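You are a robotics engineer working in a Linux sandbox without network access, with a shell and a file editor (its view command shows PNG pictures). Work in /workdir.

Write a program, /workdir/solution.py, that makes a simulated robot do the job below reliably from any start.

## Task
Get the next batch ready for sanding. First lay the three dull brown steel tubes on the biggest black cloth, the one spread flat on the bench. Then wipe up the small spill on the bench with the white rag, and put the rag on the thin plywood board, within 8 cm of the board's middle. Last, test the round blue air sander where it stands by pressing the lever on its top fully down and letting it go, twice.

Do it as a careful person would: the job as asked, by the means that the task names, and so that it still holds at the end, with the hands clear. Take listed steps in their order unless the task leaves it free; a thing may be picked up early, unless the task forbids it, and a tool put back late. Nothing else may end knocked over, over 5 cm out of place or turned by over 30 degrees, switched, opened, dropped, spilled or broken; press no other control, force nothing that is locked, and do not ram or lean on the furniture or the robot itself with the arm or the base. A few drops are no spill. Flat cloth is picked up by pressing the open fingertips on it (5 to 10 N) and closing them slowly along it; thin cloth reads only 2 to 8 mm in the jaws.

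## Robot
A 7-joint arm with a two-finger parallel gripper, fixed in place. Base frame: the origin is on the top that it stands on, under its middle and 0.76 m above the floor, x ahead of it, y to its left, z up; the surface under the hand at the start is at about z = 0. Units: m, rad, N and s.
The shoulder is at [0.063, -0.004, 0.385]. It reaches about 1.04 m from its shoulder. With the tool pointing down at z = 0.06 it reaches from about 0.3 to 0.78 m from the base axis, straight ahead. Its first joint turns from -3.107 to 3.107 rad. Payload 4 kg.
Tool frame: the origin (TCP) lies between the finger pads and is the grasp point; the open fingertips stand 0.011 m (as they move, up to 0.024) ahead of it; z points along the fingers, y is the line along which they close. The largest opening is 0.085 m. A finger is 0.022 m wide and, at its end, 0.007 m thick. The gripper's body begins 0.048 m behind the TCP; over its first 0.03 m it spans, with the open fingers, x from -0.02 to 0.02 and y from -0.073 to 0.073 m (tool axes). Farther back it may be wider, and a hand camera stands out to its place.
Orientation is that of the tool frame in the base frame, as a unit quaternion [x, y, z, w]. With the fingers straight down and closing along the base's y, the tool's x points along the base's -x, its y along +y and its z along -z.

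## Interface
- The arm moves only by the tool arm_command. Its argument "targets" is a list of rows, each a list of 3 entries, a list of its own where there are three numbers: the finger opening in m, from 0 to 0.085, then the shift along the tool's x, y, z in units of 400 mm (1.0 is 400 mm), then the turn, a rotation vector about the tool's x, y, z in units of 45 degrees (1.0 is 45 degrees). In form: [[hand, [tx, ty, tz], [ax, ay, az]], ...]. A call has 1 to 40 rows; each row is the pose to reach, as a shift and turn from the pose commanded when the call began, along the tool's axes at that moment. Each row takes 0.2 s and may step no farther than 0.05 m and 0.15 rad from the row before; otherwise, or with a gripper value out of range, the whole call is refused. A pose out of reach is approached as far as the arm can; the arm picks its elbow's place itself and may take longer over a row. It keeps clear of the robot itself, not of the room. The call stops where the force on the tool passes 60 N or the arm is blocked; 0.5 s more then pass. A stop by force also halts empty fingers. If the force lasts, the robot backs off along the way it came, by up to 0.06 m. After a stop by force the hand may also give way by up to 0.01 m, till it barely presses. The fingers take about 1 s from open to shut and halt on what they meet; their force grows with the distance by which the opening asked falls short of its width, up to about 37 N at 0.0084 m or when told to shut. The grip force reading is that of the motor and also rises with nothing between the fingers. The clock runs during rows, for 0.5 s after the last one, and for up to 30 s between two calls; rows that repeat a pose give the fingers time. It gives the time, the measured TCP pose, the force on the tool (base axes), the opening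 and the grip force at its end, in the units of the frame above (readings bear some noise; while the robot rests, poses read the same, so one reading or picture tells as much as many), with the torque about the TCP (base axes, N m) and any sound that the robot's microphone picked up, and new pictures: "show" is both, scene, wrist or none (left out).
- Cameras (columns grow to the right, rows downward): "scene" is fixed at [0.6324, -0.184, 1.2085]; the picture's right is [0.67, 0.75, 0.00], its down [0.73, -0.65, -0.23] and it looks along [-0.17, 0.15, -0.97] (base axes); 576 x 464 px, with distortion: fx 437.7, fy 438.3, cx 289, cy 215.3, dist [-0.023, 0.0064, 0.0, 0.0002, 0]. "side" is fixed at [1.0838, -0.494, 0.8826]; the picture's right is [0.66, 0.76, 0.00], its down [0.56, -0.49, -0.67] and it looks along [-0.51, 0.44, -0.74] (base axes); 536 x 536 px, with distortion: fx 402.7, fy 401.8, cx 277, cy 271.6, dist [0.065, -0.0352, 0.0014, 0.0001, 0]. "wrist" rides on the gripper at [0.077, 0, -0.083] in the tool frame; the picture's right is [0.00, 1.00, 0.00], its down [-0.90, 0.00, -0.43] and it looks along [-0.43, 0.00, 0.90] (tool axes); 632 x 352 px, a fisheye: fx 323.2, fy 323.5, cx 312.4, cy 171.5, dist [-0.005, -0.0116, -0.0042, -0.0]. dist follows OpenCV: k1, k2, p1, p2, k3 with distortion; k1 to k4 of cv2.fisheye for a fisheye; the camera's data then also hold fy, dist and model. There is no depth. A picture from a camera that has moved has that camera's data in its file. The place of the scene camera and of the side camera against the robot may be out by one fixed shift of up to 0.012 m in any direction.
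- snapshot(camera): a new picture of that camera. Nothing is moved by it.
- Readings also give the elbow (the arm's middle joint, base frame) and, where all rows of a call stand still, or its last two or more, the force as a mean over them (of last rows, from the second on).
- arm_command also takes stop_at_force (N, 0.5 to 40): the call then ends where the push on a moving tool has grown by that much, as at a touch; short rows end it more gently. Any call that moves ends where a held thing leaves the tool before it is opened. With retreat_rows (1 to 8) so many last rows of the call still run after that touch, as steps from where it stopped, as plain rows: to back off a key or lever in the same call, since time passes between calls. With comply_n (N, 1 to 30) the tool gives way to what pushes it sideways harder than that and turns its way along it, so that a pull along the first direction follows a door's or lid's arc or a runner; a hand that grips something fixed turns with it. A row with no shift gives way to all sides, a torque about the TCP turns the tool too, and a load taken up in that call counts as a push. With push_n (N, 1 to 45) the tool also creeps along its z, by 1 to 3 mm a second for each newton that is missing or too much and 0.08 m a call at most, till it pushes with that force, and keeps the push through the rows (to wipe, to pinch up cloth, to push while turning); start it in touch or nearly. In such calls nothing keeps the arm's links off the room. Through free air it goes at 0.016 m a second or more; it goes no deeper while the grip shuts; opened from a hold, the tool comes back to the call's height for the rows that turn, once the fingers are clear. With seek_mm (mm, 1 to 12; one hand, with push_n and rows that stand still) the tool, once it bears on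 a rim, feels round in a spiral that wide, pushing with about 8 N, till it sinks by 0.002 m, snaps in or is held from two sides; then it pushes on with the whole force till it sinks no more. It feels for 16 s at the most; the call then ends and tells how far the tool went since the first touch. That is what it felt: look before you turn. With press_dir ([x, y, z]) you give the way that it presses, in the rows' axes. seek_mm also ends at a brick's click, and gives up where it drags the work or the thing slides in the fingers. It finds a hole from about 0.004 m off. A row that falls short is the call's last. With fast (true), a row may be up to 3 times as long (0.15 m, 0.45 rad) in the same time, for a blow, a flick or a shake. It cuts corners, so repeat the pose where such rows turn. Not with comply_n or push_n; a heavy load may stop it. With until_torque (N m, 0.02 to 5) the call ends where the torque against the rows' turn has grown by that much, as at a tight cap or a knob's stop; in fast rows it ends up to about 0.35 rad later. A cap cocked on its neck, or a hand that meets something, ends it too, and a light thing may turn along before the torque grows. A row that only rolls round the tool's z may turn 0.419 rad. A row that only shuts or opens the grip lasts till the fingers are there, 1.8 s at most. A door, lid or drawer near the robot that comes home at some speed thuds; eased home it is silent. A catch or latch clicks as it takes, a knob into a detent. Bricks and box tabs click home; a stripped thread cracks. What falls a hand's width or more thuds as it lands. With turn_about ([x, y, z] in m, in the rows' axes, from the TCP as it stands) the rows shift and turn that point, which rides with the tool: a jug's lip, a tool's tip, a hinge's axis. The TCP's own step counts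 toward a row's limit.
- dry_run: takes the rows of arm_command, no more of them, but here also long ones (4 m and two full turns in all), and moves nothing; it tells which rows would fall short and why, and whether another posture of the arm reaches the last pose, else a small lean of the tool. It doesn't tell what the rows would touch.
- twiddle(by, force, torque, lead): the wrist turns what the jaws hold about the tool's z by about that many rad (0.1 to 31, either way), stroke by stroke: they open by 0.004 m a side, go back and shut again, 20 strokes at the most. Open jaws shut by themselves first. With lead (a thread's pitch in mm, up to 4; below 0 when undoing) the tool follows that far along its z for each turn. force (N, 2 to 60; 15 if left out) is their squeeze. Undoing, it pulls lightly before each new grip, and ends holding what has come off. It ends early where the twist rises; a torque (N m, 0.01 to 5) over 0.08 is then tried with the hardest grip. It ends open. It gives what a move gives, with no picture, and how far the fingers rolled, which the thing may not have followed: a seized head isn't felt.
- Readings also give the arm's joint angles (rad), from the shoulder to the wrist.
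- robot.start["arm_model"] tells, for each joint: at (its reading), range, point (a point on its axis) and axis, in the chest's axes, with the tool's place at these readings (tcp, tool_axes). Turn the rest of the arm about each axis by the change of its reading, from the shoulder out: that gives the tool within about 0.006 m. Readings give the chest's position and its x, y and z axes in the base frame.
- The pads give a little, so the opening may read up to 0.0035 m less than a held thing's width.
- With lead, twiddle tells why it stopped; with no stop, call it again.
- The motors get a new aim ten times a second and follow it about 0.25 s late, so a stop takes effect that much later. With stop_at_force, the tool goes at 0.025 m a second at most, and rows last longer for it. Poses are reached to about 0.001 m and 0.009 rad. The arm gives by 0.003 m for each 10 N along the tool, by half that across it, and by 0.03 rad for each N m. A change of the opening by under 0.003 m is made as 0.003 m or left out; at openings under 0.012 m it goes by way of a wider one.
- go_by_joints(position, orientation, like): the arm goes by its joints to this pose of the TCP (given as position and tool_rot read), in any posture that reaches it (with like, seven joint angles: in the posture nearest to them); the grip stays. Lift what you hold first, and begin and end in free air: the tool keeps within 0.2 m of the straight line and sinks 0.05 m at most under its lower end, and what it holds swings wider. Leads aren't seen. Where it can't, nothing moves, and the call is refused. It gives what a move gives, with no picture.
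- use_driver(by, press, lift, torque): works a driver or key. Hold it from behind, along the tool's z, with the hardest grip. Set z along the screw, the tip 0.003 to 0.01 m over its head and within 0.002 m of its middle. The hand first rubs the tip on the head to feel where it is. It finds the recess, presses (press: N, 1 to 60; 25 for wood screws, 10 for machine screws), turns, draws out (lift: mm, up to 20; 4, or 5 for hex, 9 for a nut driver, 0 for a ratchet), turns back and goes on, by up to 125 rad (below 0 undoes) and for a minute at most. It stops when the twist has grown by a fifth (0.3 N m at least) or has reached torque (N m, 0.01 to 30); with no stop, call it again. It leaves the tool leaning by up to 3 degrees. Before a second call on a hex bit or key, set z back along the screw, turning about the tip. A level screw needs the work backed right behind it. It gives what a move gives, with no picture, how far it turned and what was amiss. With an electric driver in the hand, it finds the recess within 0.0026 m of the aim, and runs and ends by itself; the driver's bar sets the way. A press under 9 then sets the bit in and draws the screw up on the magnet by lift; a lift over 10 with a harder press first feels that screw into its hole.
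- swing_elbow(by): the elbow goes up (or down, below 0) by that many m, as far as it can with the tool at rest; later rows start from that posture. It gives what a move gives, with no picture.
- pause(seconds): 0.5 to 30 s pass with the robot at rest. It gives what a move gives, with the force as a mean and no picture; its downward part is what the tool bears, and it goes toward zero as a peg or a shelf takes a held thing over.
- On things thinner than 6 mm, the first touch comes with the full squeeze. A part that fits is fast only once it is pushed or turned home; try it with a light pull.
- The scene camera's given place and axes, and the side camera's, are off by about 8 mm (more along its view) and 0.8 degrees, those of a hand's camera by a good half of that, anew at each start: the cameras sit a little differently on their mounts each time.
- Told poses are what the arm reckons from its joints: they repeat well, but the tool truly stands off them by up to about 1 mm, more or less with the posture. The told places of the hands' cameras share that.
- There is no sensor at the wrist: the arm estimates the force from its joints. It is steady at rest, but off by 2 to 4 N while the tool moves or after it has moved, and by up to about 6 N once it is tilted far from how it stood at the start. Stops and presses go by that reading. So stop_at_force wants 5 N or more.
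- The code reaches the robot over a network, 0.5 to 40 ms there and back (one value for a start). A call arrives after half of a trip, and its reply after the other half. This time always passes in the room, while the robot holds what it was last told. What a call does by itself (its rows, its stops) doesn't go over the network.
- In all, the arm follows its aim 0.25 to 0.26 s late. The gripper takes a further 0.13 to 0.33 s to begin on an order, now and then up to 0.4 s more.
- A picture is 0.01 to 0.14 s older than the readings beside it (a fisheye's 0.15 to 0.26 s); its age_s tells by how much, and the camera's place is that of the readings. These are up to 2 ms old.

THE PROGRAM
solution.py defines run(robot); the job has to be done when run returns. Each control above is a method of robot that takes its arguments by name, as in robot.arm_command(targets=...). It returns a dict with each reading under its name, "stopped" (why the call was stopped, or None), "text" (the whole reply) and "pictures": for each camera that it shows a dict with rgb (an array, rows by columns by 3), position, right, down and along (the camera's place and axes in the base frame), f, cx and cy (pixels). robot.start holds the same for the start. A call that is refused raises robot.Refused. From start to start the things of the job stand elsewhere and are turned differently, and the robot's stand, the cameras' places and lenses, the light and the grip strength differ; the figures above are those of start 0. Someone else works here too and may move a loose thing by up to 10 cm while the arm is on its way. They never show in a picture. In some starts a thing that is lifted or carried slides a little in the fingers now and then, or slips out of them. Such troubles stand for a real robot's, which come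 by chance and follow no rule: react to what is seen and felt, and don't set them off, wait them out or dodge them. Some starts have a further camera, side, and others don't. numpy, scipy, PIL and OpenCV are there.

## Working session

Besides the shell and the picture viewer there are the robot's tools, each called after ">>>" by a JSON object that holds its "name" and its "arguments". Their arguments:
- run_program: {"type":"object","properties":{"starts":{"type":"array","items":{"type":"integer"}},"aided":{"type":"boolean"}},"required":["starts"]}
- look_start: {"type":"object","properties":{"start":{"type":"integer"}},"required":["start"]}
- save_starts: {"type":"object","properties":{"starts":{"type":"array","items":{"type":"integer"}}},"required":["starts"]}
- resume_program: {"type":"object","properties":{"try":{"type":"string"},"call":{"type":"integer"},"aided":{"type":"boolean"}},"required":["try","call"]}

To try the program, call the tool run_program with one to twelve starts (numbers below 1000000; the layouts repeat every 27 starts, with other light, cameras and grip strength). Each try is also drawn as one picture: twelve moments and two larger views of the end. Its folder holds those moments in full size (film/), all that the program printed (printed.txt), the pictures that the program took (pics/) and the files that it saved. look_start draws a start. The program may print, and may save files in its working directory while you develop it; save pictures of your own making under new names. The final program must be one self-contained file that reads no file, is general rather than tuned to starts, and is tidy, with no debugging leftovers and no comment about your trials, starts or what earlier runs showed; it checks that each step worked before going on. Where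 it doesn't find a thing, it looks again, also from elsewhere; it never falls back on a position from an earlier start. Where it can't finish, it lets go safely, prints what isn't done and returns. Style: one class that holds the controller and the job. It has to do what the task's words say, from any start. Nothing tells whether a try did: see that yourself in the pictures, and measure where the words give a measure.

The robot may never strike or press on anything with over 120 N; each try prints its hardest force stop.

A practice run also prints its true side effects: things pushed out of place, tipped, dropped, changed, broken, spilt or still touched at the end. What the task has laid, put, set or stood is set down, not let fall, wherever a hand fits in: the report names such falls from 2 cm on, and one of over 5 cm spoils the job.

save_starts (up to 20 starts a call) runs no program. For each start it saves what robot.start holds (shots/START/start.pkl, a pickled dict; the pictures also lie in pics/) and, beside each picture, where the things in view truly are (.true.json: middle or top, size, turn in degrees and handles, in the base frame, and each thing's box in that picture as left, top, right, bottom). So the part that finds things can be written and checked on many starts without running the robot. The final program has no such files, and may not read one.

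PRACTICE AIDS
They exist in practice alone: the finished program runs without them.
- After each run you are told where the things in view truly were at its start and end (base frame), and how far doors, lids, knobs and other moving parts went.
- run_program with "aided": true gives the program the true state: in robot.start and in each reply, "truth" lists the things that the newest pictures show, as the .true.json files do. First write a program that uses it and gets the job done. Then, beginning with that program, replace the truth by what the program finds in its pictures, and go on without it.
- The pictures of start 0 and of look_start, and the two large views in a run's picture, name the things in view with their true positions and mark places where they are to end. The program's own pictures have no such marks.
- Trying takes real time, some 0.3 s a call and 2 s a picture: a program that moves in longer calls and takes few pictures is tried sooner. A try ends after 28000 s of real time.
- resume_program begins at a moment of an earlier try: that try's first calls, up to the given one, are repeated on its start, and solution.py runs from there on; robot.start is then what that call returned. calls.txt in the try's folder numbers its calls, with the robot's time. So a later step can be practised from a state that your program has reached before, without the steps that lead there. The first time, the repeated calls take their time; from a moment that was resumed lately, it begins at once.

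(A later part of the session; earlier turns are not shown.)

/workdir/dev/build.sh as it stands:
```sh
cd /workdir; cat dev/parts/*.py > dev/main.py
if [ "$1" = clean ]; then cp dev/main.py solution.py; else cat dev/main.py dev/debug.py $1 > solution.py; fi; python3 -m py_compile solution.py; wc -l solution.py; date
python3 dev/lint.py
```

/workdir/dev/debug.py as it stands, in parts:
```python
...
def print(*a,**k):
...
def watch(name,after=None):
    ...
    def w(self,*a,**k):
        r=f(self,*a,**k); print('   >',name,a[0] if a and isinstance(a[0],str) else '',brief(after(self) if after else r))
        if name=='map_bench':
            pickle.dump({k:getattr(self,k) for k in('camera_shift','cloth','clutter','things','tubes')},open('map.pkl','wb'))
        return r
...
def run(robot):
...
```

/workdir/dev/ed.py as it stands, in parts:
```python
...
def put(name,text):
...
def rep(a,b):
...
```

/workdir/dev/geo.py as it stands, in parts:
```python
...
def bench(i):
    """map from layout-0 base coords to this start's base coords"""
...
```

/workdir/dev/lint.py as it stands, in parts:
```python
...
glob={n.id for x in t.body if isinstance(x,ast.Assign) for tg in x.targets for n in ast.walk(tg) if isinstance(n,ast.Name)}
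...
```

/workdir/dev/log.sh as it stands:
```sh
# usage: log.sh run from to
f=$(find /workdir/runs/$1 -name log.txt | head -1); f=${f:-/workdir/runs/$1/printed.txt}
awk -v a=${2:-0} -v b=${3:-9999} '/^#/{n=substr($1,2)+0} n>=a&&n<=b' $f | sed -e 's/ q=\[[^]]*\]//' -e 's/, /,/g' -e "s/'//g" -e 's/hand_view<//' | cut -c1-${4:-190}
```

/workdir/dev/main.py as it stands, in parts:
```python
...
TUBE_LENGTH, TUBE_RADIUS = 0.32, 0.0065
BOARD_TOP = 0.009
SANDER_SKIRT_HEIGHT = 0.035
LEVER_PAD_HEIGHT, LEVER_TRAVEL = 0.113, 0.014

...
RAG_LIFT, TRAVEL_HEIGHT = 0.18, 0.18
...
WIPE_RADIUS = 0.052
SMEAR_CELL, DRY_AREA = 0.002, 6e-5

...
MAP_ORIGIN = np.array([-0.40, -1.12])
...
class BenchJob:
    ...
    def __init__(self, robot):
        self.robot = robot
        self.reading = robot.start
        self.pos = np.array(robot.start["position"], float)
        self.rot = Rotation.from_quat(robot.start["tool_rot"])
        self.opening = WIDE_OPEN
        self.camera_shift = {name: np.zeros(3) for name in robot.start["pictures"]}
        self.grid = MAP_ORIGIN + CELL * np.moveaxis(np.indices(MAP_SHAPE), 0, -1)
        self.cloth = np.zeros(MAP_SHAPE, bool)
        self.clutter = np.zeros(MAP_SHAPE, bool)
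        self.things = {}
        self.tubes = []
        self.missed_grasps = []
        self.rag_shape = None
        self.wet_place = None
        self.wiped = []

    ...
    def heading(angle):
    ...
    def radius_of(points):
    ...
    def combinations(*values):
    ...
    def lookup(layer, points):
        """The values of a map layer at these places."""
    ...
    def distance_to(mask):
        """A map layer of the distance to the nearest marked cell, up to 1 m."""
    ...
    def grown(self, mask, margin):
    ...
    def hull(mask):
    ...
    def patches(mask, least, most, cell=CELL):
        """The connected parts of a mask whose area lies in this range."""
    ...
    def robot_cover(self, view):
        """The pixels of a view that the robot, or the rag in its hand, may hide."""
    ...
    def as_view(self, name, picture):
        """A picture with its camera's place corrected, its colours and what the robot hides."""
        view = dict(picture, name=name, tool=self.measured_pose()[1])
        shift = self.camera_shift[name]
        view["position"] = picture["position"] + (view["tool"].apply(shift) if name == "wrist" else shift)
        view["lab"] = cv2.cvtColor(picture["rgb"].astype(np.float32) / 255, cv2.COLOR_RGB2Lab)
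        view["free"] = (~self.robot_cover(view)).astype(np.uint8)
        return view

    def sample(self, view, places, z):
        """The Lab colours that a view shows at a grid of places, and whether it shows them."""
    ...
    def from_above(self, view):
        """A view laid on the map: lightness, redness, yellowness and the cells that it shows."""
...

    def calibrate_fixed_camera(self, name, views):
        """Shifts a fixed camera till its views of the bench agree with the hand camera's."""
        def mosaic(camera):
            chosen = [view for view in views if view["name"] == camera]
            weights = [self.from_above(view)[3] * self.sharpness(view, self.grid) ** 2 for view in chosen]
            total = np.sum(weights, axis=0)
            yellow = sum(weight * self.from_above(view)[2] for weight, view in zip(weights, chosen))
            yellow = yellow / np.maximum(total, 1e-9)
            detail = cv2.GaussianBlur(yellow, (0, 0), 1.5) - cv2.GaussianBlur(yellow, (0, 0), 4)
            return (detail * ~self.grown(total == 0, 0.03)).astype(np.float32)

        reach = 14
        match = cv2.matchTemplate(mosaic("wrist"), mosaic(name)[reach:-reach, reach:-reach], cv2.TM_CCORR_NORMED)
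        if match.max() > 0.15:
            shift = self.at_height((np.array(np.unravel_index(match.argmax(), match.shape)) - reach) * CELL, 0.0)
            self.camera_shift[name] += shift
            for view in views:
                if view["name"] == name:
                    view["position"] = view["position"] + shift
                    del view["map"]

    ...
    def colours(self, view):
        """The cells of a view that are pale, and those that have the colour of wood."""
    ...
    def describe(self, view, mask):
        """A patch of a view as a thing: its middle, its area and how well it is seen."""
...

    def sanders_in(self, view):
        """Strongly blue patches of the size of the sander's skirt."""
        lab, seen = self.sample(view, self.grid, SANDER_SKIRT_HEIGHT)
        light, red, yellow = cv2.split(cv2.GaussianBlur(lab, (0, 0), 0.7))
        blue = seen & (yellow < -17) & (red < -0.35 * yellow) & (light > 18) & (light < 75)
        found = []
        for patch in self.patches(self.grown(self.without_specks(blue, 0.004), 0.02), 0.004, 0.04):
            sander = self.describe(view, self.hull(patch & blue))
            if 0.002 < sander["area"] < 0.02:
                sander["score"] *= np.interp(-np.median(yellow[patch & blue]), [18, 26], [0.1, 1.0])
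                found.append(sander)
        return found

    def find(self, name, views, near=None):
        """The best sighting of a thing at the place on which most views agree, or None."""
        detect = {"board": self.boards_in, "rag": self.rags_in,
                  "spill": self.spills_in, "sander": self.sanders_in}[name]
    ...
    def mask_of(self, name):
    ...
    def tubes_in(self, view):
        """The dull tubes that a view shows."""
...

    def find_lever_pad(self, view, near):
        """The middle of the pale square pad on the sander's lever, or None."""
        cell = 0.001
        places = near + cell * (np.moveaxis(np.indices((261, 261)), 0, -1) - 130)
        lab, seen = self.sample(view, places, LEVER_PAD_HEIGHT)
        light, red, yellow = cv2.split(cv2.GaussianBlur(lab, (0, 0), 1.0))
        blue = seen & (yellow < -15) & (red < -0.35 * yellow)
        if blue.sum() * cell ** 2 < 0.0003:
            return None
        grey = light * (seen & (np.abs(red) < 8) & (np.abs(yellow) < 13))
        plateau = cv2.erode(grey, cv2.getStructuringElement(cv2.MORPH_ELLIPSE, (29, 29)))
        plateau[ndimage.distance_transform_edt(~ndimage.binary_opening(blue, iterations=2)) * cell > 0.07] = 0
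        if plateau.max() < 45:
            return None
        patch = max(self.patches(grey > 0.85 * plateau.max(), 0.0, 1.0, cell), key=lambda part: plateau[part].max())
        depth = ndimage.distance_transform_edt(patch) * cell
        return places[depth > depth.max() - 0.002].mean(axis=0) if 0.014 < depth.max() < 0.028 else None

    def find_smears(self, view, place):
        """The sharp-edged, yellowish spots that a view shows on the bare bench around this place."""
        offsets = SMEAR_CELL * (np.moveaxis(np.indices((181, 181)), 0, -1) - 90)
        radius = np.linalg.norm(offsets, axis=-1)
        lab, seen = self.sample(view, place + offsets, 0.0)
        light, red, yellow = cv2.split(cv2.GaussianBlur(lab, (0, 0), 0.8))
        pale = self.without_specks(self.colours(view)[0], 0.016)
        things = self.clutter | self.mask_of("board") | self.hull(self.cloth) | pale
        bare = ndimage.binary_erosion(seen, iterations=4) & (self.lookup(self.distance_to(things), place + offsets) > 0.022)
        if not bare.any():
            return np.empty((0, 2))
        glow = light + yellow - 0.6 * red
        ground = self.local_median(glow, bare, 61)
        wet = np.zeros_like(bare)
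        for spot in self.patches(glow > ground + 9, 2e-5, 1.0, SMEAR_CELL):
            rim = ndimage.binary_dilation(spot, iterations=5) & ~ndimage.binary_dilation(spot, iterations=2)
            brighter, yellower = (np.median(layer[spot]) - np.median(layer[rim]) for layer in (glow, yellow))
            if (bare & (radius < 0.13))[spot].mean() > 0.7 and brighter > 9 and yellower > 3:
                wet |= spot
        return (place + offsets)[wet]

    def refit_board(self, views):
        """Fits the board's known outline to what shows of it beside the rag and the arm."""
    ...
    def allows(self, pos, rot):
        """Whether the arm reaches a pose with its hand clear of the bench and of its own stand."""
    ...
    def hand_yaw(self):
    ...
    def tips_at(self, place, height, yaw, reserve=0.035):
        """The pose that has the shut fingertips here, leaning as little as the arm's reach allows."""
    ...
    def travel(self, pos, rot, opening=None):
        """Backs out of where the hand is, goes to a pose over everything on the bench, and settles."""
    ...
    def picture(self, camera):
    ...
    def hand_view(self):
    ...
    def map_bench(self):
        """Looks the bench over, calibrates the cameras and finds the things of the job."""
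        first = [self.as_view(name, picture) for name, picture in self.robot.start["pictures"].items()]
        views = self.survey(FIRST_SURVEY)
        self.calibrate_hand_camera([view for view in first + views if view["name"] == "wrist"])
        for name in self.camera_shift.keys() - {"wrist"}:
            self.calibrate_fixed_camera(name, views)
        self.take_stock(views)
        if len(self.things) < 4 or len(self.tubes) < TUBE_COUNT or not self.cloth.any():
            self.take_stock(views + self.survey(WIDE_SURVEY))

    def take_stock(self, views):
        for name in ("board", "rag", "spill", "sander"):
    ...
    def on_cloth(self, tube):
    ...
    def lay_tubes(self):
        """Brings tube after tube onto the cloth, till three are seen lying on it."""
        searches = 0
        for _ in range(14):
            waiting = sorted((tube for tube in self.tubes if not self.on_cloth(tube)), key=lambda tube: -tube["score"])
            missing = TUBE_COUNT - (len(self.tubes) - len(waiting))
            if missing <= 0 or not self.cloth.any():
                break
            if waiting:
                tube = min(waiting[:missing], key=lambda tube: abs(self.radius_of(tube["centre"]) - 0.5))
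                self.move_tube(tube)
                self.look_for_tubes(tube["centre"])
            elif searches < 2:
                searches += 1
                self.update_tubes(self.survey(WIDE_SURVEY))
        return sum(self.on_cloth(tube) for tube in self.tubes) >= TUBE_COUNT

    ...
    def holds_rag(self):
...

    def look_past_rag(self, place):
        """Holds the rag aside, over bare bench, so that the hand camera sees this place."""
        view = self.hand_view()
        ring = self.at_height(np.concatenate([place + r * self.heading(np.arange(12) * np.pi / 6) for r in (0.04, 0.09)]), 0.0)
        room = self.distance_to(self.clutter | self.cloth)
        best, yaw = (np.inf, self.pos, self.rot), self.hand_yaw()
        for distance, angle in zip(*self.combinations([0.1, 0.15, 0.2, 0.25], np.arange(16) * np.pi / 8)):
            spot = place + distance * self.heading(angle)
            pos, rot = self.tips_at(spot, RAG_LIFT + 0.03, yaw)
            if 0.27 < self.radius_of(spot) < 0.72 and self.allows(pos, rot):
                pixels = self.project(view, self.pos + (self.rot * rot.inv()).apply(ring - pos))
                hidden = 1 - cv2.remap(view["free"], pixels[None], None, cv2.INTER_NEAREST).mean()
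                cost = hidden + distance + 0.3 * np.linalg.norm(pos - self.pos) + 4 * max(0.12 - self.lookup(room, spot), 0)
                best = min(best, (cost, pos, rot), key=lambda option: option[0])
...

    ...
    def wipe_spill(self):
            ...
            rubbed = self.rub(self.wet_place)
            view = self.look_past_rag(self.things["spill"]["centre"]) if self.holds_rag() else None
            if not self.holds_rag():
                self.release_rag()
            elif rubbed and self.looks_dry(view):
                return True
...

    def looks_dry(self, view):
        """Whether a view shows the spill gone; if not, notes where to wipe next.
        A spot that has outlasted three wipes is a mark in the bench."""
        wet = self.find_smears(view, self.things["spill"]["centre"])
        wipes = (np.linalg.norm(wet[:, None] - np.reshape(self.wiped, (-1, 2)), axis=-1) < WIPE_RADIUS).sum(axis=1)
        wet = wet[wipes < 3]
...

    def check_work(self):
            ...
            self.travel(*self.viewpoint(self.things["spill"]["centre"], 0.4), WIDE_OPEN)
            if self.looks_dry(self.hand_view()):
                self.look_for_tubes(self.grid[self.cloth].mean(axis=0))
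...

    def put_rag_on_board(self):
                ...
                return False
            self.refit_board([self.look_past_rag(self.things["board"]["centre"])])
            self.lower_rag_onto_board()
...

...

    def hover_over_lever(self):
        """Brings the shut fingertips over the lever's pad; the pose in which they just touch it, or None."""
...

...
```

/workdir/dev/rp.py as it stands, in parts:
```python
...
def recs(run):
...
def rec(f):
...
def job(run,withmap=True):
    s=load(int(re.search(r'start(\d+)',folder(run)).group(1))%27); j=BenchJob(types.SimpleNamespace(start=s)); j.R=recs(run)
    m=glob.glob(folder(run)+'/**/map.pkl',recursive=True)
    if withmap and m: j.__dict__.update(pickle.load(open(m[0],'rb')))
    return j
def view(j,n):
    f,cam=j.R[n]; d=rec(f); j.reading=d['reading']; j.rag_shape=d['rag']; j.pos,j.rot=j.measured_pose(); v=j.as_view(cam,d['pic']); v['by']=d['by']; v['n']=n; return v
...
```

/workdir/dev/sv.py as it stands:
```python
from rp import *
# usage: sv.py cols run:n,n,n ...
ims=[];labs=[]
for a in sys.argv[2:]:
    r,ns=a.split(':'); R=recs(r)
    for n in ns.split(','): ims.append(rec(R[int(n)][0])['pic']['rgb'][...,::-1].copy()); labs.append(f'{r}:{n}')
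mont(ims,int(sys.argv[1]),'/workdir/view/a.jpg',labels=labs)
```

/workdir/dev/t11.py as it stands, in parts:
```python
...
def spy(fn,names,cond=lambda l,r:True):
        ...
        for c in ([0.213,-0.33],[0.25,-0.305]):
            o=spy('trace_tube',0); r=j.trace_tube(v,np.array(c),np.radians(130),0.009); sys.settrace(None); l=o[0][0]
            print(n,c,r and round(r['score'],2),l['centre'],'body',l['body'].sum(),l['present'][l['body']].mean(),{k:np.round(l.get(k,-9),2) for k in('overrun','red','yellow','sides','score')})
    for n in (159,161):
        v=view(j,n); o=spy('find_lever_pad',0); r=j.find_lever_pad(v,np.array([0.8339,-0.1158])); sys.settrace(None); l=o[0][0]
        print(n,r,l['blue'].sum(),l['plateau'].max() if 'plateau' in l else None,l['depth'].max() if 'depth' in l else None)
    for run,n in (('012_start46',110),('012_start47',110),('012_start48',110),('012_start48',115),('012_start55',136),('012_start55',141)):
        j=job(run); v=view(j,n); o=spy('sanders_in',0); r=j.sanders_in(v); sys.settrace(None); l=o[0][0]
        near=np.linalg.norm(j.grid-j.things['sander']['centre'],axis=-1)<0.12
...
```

View /workdir/view/a.jpg

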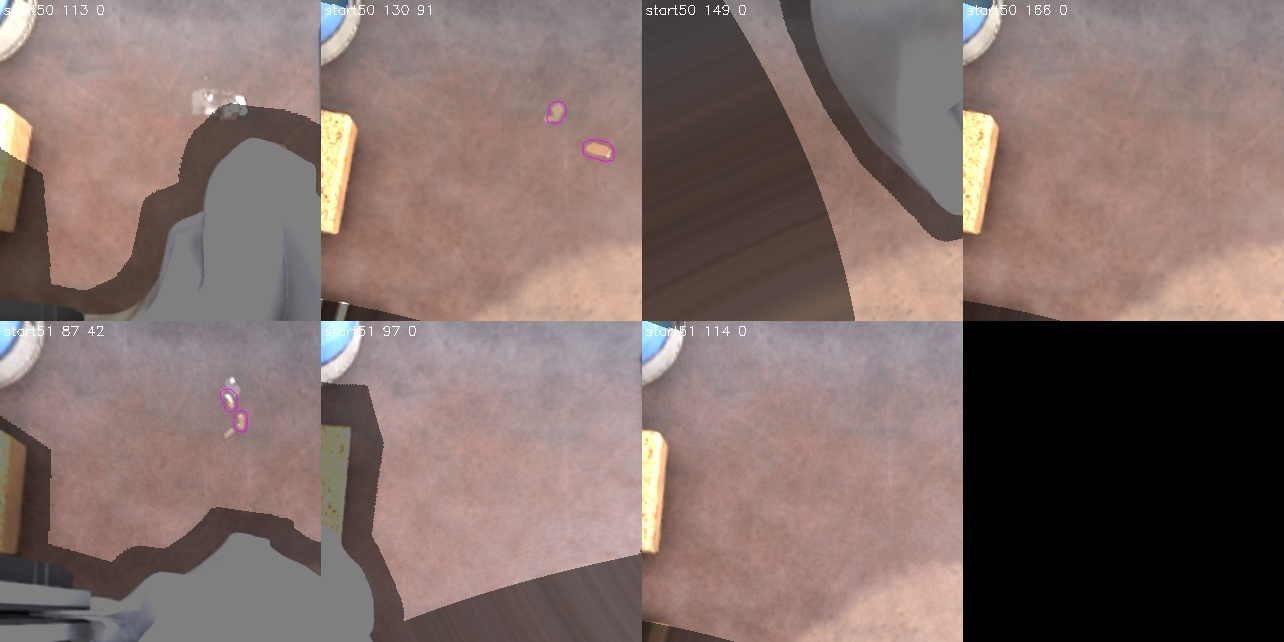

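```bash
cd /workdir/dev && cat > /tmp/e1.py <<'E'
from ed import *
rep('''        self.grid = MAP_ORIGIN''','''        self.camera_gain = {name: np.ones(3) for name in robot.start["pictures"]}
        self.grid = MAP_ORIGIN''')
rep('''BOARD_TOP = 0.009
''','''BOARD_TOP = 0.009
RAG_WHITE = np.array([0.985, 0.988, 1.027])
''')
rep('''        view["lab"] = cv2.cvtColor(picture["rgb"].astype(np.float32) / 255, cv2.COLOR_RGB2Lab)
        view["free"] = (~self.robot_cover(view)).astype(np.uint8)
        return view
''','''        view["lab"] = self.balanced_colours(view)
        view["free"] = (~self.robot_cover(view)).astype(np.uint8)
        return view

    def balanced_colours(self, view):
        rgb = np.clip(view["rgb"] * self.camera_gain[view["name"]] / 255, 0, 1)
        return cv2.cvtColor(rgb.astype(np.float32), cv2.COLOR_RGB2Lab)
''')
rep('''    def calibrate_fixed_camera(self''','''    def calibrate_colours(self, name, views):
        """Takes the colour cast out of a camera, with the rag as its white card."""
        views = [view for view in views if view["name"] == name]
        inner = ~self.grown(~self.mask_of("rag"), 0.02)
        lab = np.concatenate([np.dstack(self.from_above(view)[:3])[inner & self.colours(view)[0]] for view in views])
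        lab = lab[lab[:, 0] < 92]
        if len(lab) > 100:
            white = cv2.cvtColor(np.median(lab, axis=0)[None, None], cv2.COLOR_Lab2RGB)[0, 0]
            self.camera_gain[name] = RAG_WHITE * white.mean() / white
            for view in views:
                view["lab"] = self.balanced_colours(view)
                del view["map"]

    def calibrate_fixed_camera(self''')
rep('''            self.calibrate_fixed_camera(name, views)
        self.take_stock(views)
''','''            self.calibrate_fixed_camera(name, views)
        self.find("rag", views)
        for name in self.camera_gain:
            self.calibrate_colours(name, views)
        self.take_stock(views)
''')
put('sanders_in','''
    def sanders_in(self, view):
        """Strongly blue patches or rings of the size of the sander's skirt."""
        lab, seen = self.sample(view, self.grid, SANDER_SKIRT_HEIGHT)
        light, red, yellow = cv2.split(cv2.GaussianBlur(lab, (0, 0), 0.7))
        blue = seen & (yellow < -17) & (red < -0.35 * yellow) & (light > 18) & (light < 75)
        blue = np.any([np.zeros_like(blue)] + self.patches(blue, 0.00015, 0.02), axis=0)
        found = []
        for patch in self.patches(self.grown(blue, 0.02), 0.004, 0.04):
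            sander = self.describe(view, self.hull(patch & blue))
            if 0.0012 < sander["area"] < 0.02:
                sander["score"] *= (np.interp(-np.median(yellow[patch & blue]), [18, 26], [0.1, 1.0])
                                    * np.interp(sander["area"], [0.0012, 0.003], [0.3, 1.0]))
                found.append(sander)
        return found
''')
put('find_lever_pad','''
    def find_lever_pad(self, view, near):
        """The middle of the pale square pad on the sander's lever, or None."""
        cell = 0.001
        places = near + cell * (np.moveaxis(np.indices((261, 261)), 0, -1) - 130)
        lab, seen = self.sample(view, places, LEVER_PAD_HEIGHT)
        light, red, yellow = cv2.split(cv2.GaussianBlur(lab, (0, 0), 1.0))
        blue = ndimage.binary_opening(seen & (yellow < -13) & (red < -0.35 * yellow))
        if blue.sum() * cell ** 2 < 0.00015:
            return None
        grey = light * (ndimage.binary_dilation(seen, iterations=10) & (np.abs(red) < 8) & (np.abs(yellow) < 13))
        plateau = cv2.erode(grey, cv2.getStructuringElement(cv2.MORPH_ELLIPSE, (21, 21)))
        plateau[ndimage.distance_transform_edt(~blue) * cell > 0.06] = 0
        if plateau.max() < 45:
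            return None
        bright = ndimage.binary_opening(grey > 0.85 * plateau.max(), iterations=3)
        patch = max(self.patches(bright, 0.0, 1.0, cell), key=lambda part: plateau[part].max())
        depth = ndimage.distance_transform_edt(patch) * cell
        return places[depth > depth.max() - 0.002].mean(axis=0) if 0.011 < depth.max() < 0.026 else None
''')
put('look_past_rag','''
    def pose_to_see_past_rag(self, places, view):
        """A pose with the rag over bare bench in which the hand camera sees most of these places."""
        room = self.distance_to(self.clutter | self.cloth)
        best, yaw = (np.inf, self.pos, self.rot), self.hand_yaw()
        for rise, distance, angle in zip(*self.combinations([0.03, 0.16], np.arange(0.08, 0.35, 0.06), np.arange(16) * np.pi / 8)):
            spot = places.mean(axis=0) + distance * self.heading(angle)
            if not 0.27 < self.radius_of(spot) < 0.68:
                continue
            pos, rot = self.tips_at(spot, RAG_LIFT + rise, yaw)
            turn = rot * self.rot.inv()
            moved = dict(view, position=pos + turn.apply(view["position"] - self.pos),
                         **{axis: turn.apply(view[axis]) for axis in ("right", "down", "along")})
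            cost = (0.5 * distance + 0.3 * np.linalg.norm(pos - self.pos) + 2 * max(0.12 - self.lookup(room, spot), 0)
                    - 1.5 * self.sample(moved, places[None], 0.0)[1].mean())
            if cost < best[0] and self.allows(pos, rot):
                best = cost, pos, rot
        return best[1:]

    def look_past_rag(self, place, radius):
        """Views of the hand camera that between them show the bench round a place, for all that the rag hides."""
        hidden = self.grid[::4, ::4][np.linalg.norm(self.grid[::4, ::4] - place, axis=-1) < radius]
        enough, views = 0.04 * len(hidden), [self.hand_view()]
        while len(views) < 4 and len(hidden) > enough and self.holds_rag():
            self.travel(*self.pose_to_see_past_rag(hidden, views[-1]))
            views.append(self.hand_view())
            hidden = hidden[~self.sample(views[-1], hidden[None], 0.0)[1][0]]
        return views[1:]
''')
rep('''            view = self.look_past_rag(self.things["spill"]["centre"]) if self.holds_rag() else None
''','''            views = self.look_past_rag(self.things["spill"]["centre"], SMEAR_RANGE)
''')
rep('''elif rubbed and self.looks_dry(view):''','''elif rubbed and self.looks_dry(views):''')
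rep('''    def looks_dry(self, view):
        """Whether a view shows the spill gone; if not, notes where to wipe next.
        A spot that has outlasted three wipes is a mark in the bench."""
        wet = self.find_smears(view, self.things["spill"]["centre"])
''','''    def looks_dry(self, views):
        """Whether these views show the spill gone; if not, notes where to wipe next.
        A spot that has outlasted three wipes is a mark in the bench."""
        wet = np.unique(np.concatenate([self.find_smears(view, self.things["spill"]["centre"]) for view in views]), axis=0)
''')
rep('''self.looks_dry(self.hand_view())''','''self.looks_dry([self.hand_view()])''')
rep('''self.refit_board([self.look_past_rag(self.things["board"]["centre"])])''','''self.refit_board(self.look_past_rag(self.things["board"]["centre"], 0.09))''')
rep('''SMEAR_CELL, DRY_AREA = 0.002, 6e-5''','''SMEAR_CELL, SMEAR_RANGE, DRY_AREA = 0.002, 0.135, 6e-5''')
rep('''(radius < 0.13))[spot]''','''(radius < SMEAR_RANGE))[spot]''')
s=open('debug.py').read().replace("('camera_shift','cloth'","('camera_shift','camera_gain','cloth'"); open('debug.py','w').write(s)
s=open('rp.py').read().replace('''    return j
def view''','''    if withmap and m and (j.camera_gain['wrist']==1).all():
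        V=[view(j,n) for n in j.R if n<=12]
        for c in j.camera_gain: j.calibrate_colours(c,V)
    return j
def view''').replace("j.R=recs(run)\n","j.R=recs(run)\n    for d in (j.camera_shift,j.camera_gain):\n        for c in {c for _,c in j.R.values()}: d.setdefault(c,d['wrist'].copy())\n        for c in set(d)-{c for _,c in j.R.values()}: del d[c]\n"); open('rp.py','w').write(s)
E
PYTHONPATH=. python3 /tmp/e1.py && bash build.sh && cat > t13.py <<'E'
from rp import *
from t11 import spy
from multiprocessing import Pool
def one(run):
    j=job(run); out=[run[-11:]]; col={}; pads=[]; sd=[]
    for n in j.R:
        by=rec(j.R[n][0])['by']
        if 'look_for_tubes' in by or n<=12:
            v=view(j,n); o=spy('trace_tube',0,lambda l,r:'sides' in l and l['body'].sum()>140 and len(l['overrun'])==2 and max(l['overrun'])<0.3); j.tubes_in(v); sys.settrace(None)
            for l,r in o: col.setdefault((v['name'][:2],'c' if j.on_cloth(l) else 'b'),[]).append((l['red'],l['yellow']))
        if 'hover_over_lever' in by and j.R[n][1]=='wrist':
            v=view(j,n)
            if 'inspect' in by: sd.append(len([s for s in j.sanders_in(v) if np.linalg.norm(s['centre']-j.things['sander']['centre'])<0.08]))
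            else: p=j.find_lever_pad(v,j.things['sander']['centre']); pads.append(None if p is None else (p*1000).round().astype(int).tolist())
    return ' '.join(out+['%s%s %.0f..%.0f'%(*k,np.min(v,0)[1],np.max(v,0)[1]) for k,v in sorted(col.items())])+f' {sd} {pads[:2]}'.replace(', ',',')
with Pool(4) as p:
    for l in p.map(one,sorted(glob.glob('/workdir/runs/01[02]_*'))): print(l)
E
python3 t13.py
```

```text
1458 solution.py
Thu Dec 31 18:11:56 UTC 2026
UNDEFINED run {'refusal'}

010_start11 scb 8..10 scc 6..8 sib 8..10 sic 8..11 wrb 8..9 wrc 4..8 [1] [[183,-256],[181,-256]]
/010_start2 scb 1..43 scc 5..7 sib 7..9 wrb 8..8 wrc 7..9 [1,1,1] [[832,-115],[831,-116]]
/010_start5 scb 1..43 scc 6..8 sib 8..9 sic 8..10 wrb 6..11 wrc 7..9 [1] [[279,-207],[280,-206]]
/010_start9 scb 7..35 scc 8..9 sib 6..11 sic 9..10 wrb 7..44 wrc 7..9 [1] [[182,-257],[180,-257]]
012_start44 scb 9..11 scc 10..10 sib 8..10 sic 7..9 wrb 9..47 wrc 7..9 [1] [[282,-206],[282,-207]]
012_start45 scb 1..45 scc 2..5 sib 3..10 sic 5..8 wrb 4..44 wrc 6..7 [1] [[282,-206],[281,-208]]
012_start46 scb 7..8 scc 6..6 sib 7..9 sic 7..8 wrb 1..9 wrc 7..8 [1,1,1] [[832,-115],[832,-117]]
012_start47 scb 7..9 scc 5..6 sib 7..9 sic 4..5 wrb 6..52 wrc 6..8 [1,1,1] [[523,-194],[521,-196]]
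012_start48 scb 1..42 scc 6..8 sib -1..8 sic 5..6 wrb 6..8 wrc 7..9 [1,1,1,1,1,1] [[833,-116],[832,-116]]
012_start49 scb 7..37 sib 8..9 sic 5..7 wrb 8..8 wrc 8..10 [1,1,1,1,1] [[834,-116],[834,-115]]
012_start50 scb 7..36 scc 5..6 sib 7..10 sic 7..9 wrb 8..48 wrc 5..8 [1] [[182,-256],[181,-256]]
012_start51 scb 6..44 scc 4..4 sib 6..11 sic 2..3 wrb 6..48 wrc 5..7 [1] [[180,-257],[181,-257]]
012_start52 scb 7..35 scc 5..5 sib 7..10 sic 7..9 wrb 8..44 wrc 6..8 [1] [[182,-257],[182,-256]]
012_start53 scb 7..43 scc 8..10 sib -1..11 sic 9..11 wrb -1..49 wrc 5..7 [1] [[179,-256],[180,-256]]
012_start54 scb 6..33 scc 5..6 sib 1..12 sic 6..8 wrb 6..43 wrc 7..8 [1] [[179,-256],[180,-256]]
012_start55 scb 8..40 sib 7..10 sic 7..8 wrb 7..10 wrc 7..9 [1,1,1,1,1,1] [[281,-256],[281,-257]]
```

```bash
cd /workdir/dev && python3 sv.py 3 012_start50:96 012_start51:70 012_start52:70 012_start53:96 012_start44:70 012_start48:70; for s in 50 51 52 53 44 48; do bash log.sh 012_start$s | grep "plan_pinch\|find rag\|pinch<pick_rag t" | head -6 | cut -c1-110; done
```

```text
   > find rag {centre: [0.318,0.1165],whole: 1.0,area: 0.0417,score: 0.8261}
   > find rag {centre: [0.3053,0.1161],whole: 1.0,area: 0.0422,score: 1.6465}
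   > plan_pinch  [[0.336,0.064],1.2751]
#91 pinch<pick_rag t=151.0 p=[0.3357,0.0638,0.0254] F=[-0.9,-0.4,7.6] w=0.0043 
   > find rag {centre: [0.3394,0.0472],whole: 1.0,area: 0.04,score: 1.6625}
   > plan_pinch  [[0.344,0.048],1.4764]
   > find rag {centre: [0.3064,0.1089],whole: 1.0,area: 0.0418,score: 0.8933}
   > find rag {centre: [0.3094,0.1139],whole: 1.0,area: 0.0422,score: 1.6232}
   > plan_pinch  [[0.328,0.064],1.5434]
#65 pinch<pick_rag t=117.7 p=[0.3283,0.0639,0.0256] F=[0.1,0.3,6.9] w=0.0043 
   > find rag {centre: [0.3318,0.0481],whole: 1.0,area: 0.0405,score: 1.6145}
   > plan_pinch  [[0.336,0.048],1.4812]
   > find rag {centre: [0.3033,0.1192],whole: 0.978,area: 0.0439,score: 0.6459}
   > find rag {centre: [0.3095,0.1147],whole: 1.0,area: 0.0419,score: 1.6689}
   > plan_pinch  [[0.336,0.072],1.5642]
#65 pinch<pick_rag t=122.3 p=[0.3368,0.0732,0.025] F=[-1.0,-0.8,7.8] w=0.0025 
   > find rag {centre: [0.344,0.0601],whole: 1.0,area: 0.0401,score: 1.6736}
   > plan_pinch  [[0.344,0.064],1.2688]
   > find rag {centre: [0.3042,0.1191],whole: 1.0,area: 0.043,score: 0.9259}
   > find rag {centre: [0.3069,0.1098],whole: 1.0,area: 0.0422,score: 1.6349}
   > plan_pinch  [[0.336,0.056],1.5092]
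#91 pinch<pick_rag t=144.1 p=[0.3364,0.0557,0.0255] F=[-0.5,-0.5,5.4] w=0.002 
   > find rag {centre: [0.3492,0.0414],whole: 1.0,area: 0.0403,score: 1.6529}
   > plan_pinch  [[0.352,0.04],1.4451]
   > find rag {centre: [0.4091,0.1662],whole: 1.0,area: 0.0429,score: 0.9789}
   > find rag {centre: [0.4057,0.1638],whole: 1.0,area: 0.0427,score: 1.6612}
   > plan_pinch  [[0.384,0.12],1.4019]
#65 pinch<pick_rag t=118.5 p=[0.3848,0.1203,0.0257] F=[0.6,0.0,6.9] w=0.0049 
   > find rag {centre: [0.3796,0.1005],whole: 1.0,area: 0.0403,score: 1.6465}
   > plan_pinch  [[0.376,0.104],1.1033]
   > find rag {centre: [0.4835,-0.2926],whole: 1.0,area: 0.0422,score: 1.3511}
   > find rag {centre: [0.4849,-0.2907],whole: 1.0,area: 0.0428,score: 1.6988}
   > plan_pinch  [[0.52,-0.248],0.5527]
#65 pinch<pick_rag t=118.0 p=[0.5215,-0.2478,0.026] F=[-0.4,-0.2,6.9] w=0.0044 
   > find rag {centre: [0.5321,-0.232],whole: 1.0,area: 0.0409,score: 1.6947}
   > plan_pinch  [[0.536,-0.232],0.5937]
```

View /workdir/view/a.jpg

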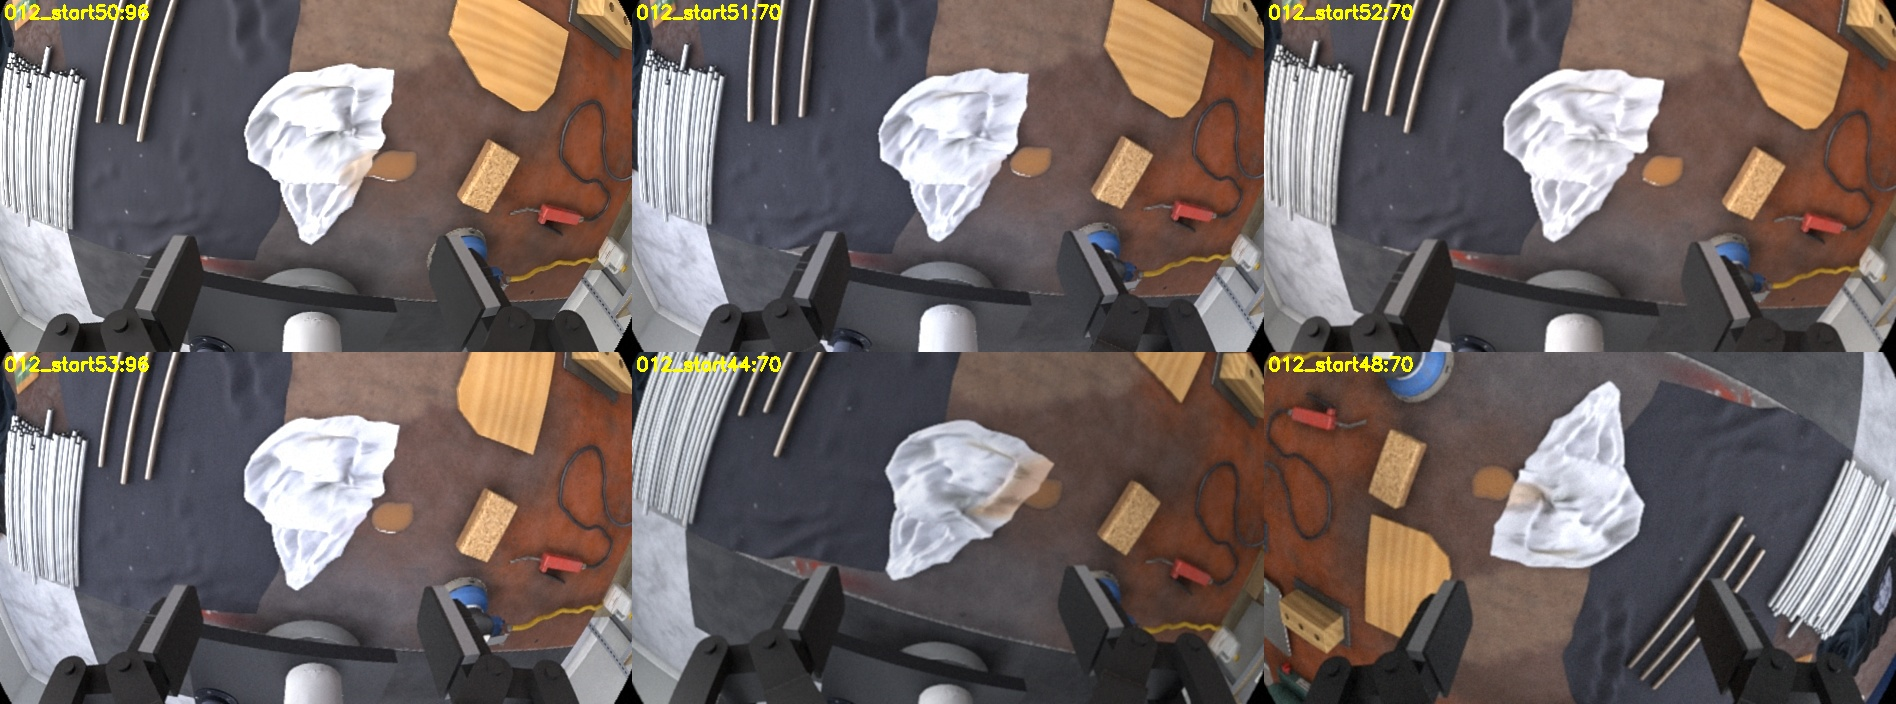

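```bash
cd /workdir; ls; ls dev dev/parts; wc -l dev/parts/*; cat dev/build.sh; cat dev/odd.sh
```

```text
__pycache__
dev
pics
runs
shots
solution.py
start0
view
dev:
build.sh
core.py
debug.py
e1.py
e2.py
e3.py
ed.py
fing.py
geo.py
lint.py
log.sh
main.py
mock.py
mont.py
odd.sh
off.py
parts
rp.py
sv.py
t1.py
t10.py
t11.py
t12.py
t13.py
t2.py
t3.py
t4.py
t5.py
t6.py
t7.py
t8.py
t9.py
truecam.py
x_rake.py
x_survey.py
x_tubes.py

dev/parts:
a_head.py
b_cam.py
c_find.py
d_move.py
e_tubes.py
f_rag.py
g_sander.py
  158 dev/parts/a_head.py
  179 dev/parts/b_cam.py
  325 dev/parts/c_find.py
  209 dev/parts/d_move.py
  221 dev/parts/e_tubes.py
  230 dev/parts/f_rag.py
   77 dev/parts/g_sander.py
 1399 total
cd /workdir; cat dev/parts/*.py > dev/main.py
if [ "$1" = clean ]; then cp dev/main.py solution.py; else cat dev/main.py dev/debug.py $1 > solution.py; fi; python3 -m py_compile solution.py; wc -l solution.py; date
python3 dev/lint.py
# unusual events in the logs of runs
for r in /workdir/runs/$1*; do echo "== $(basename $r)"; f=$(find $r -name log.txt|head -1); awk '/^#/{n=$1} !/TRUTH|plan_grasp/ && /None|False|left the tool|out of reach|blocked|stopped|change_posture|refused|Not done/ || (/thud/ && !/press_lever/) {print n, $0}' $f | sed -e 's/ q=\[[^]]*\]//' -e 's/, /,/g' | cut -c1-200; done
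```

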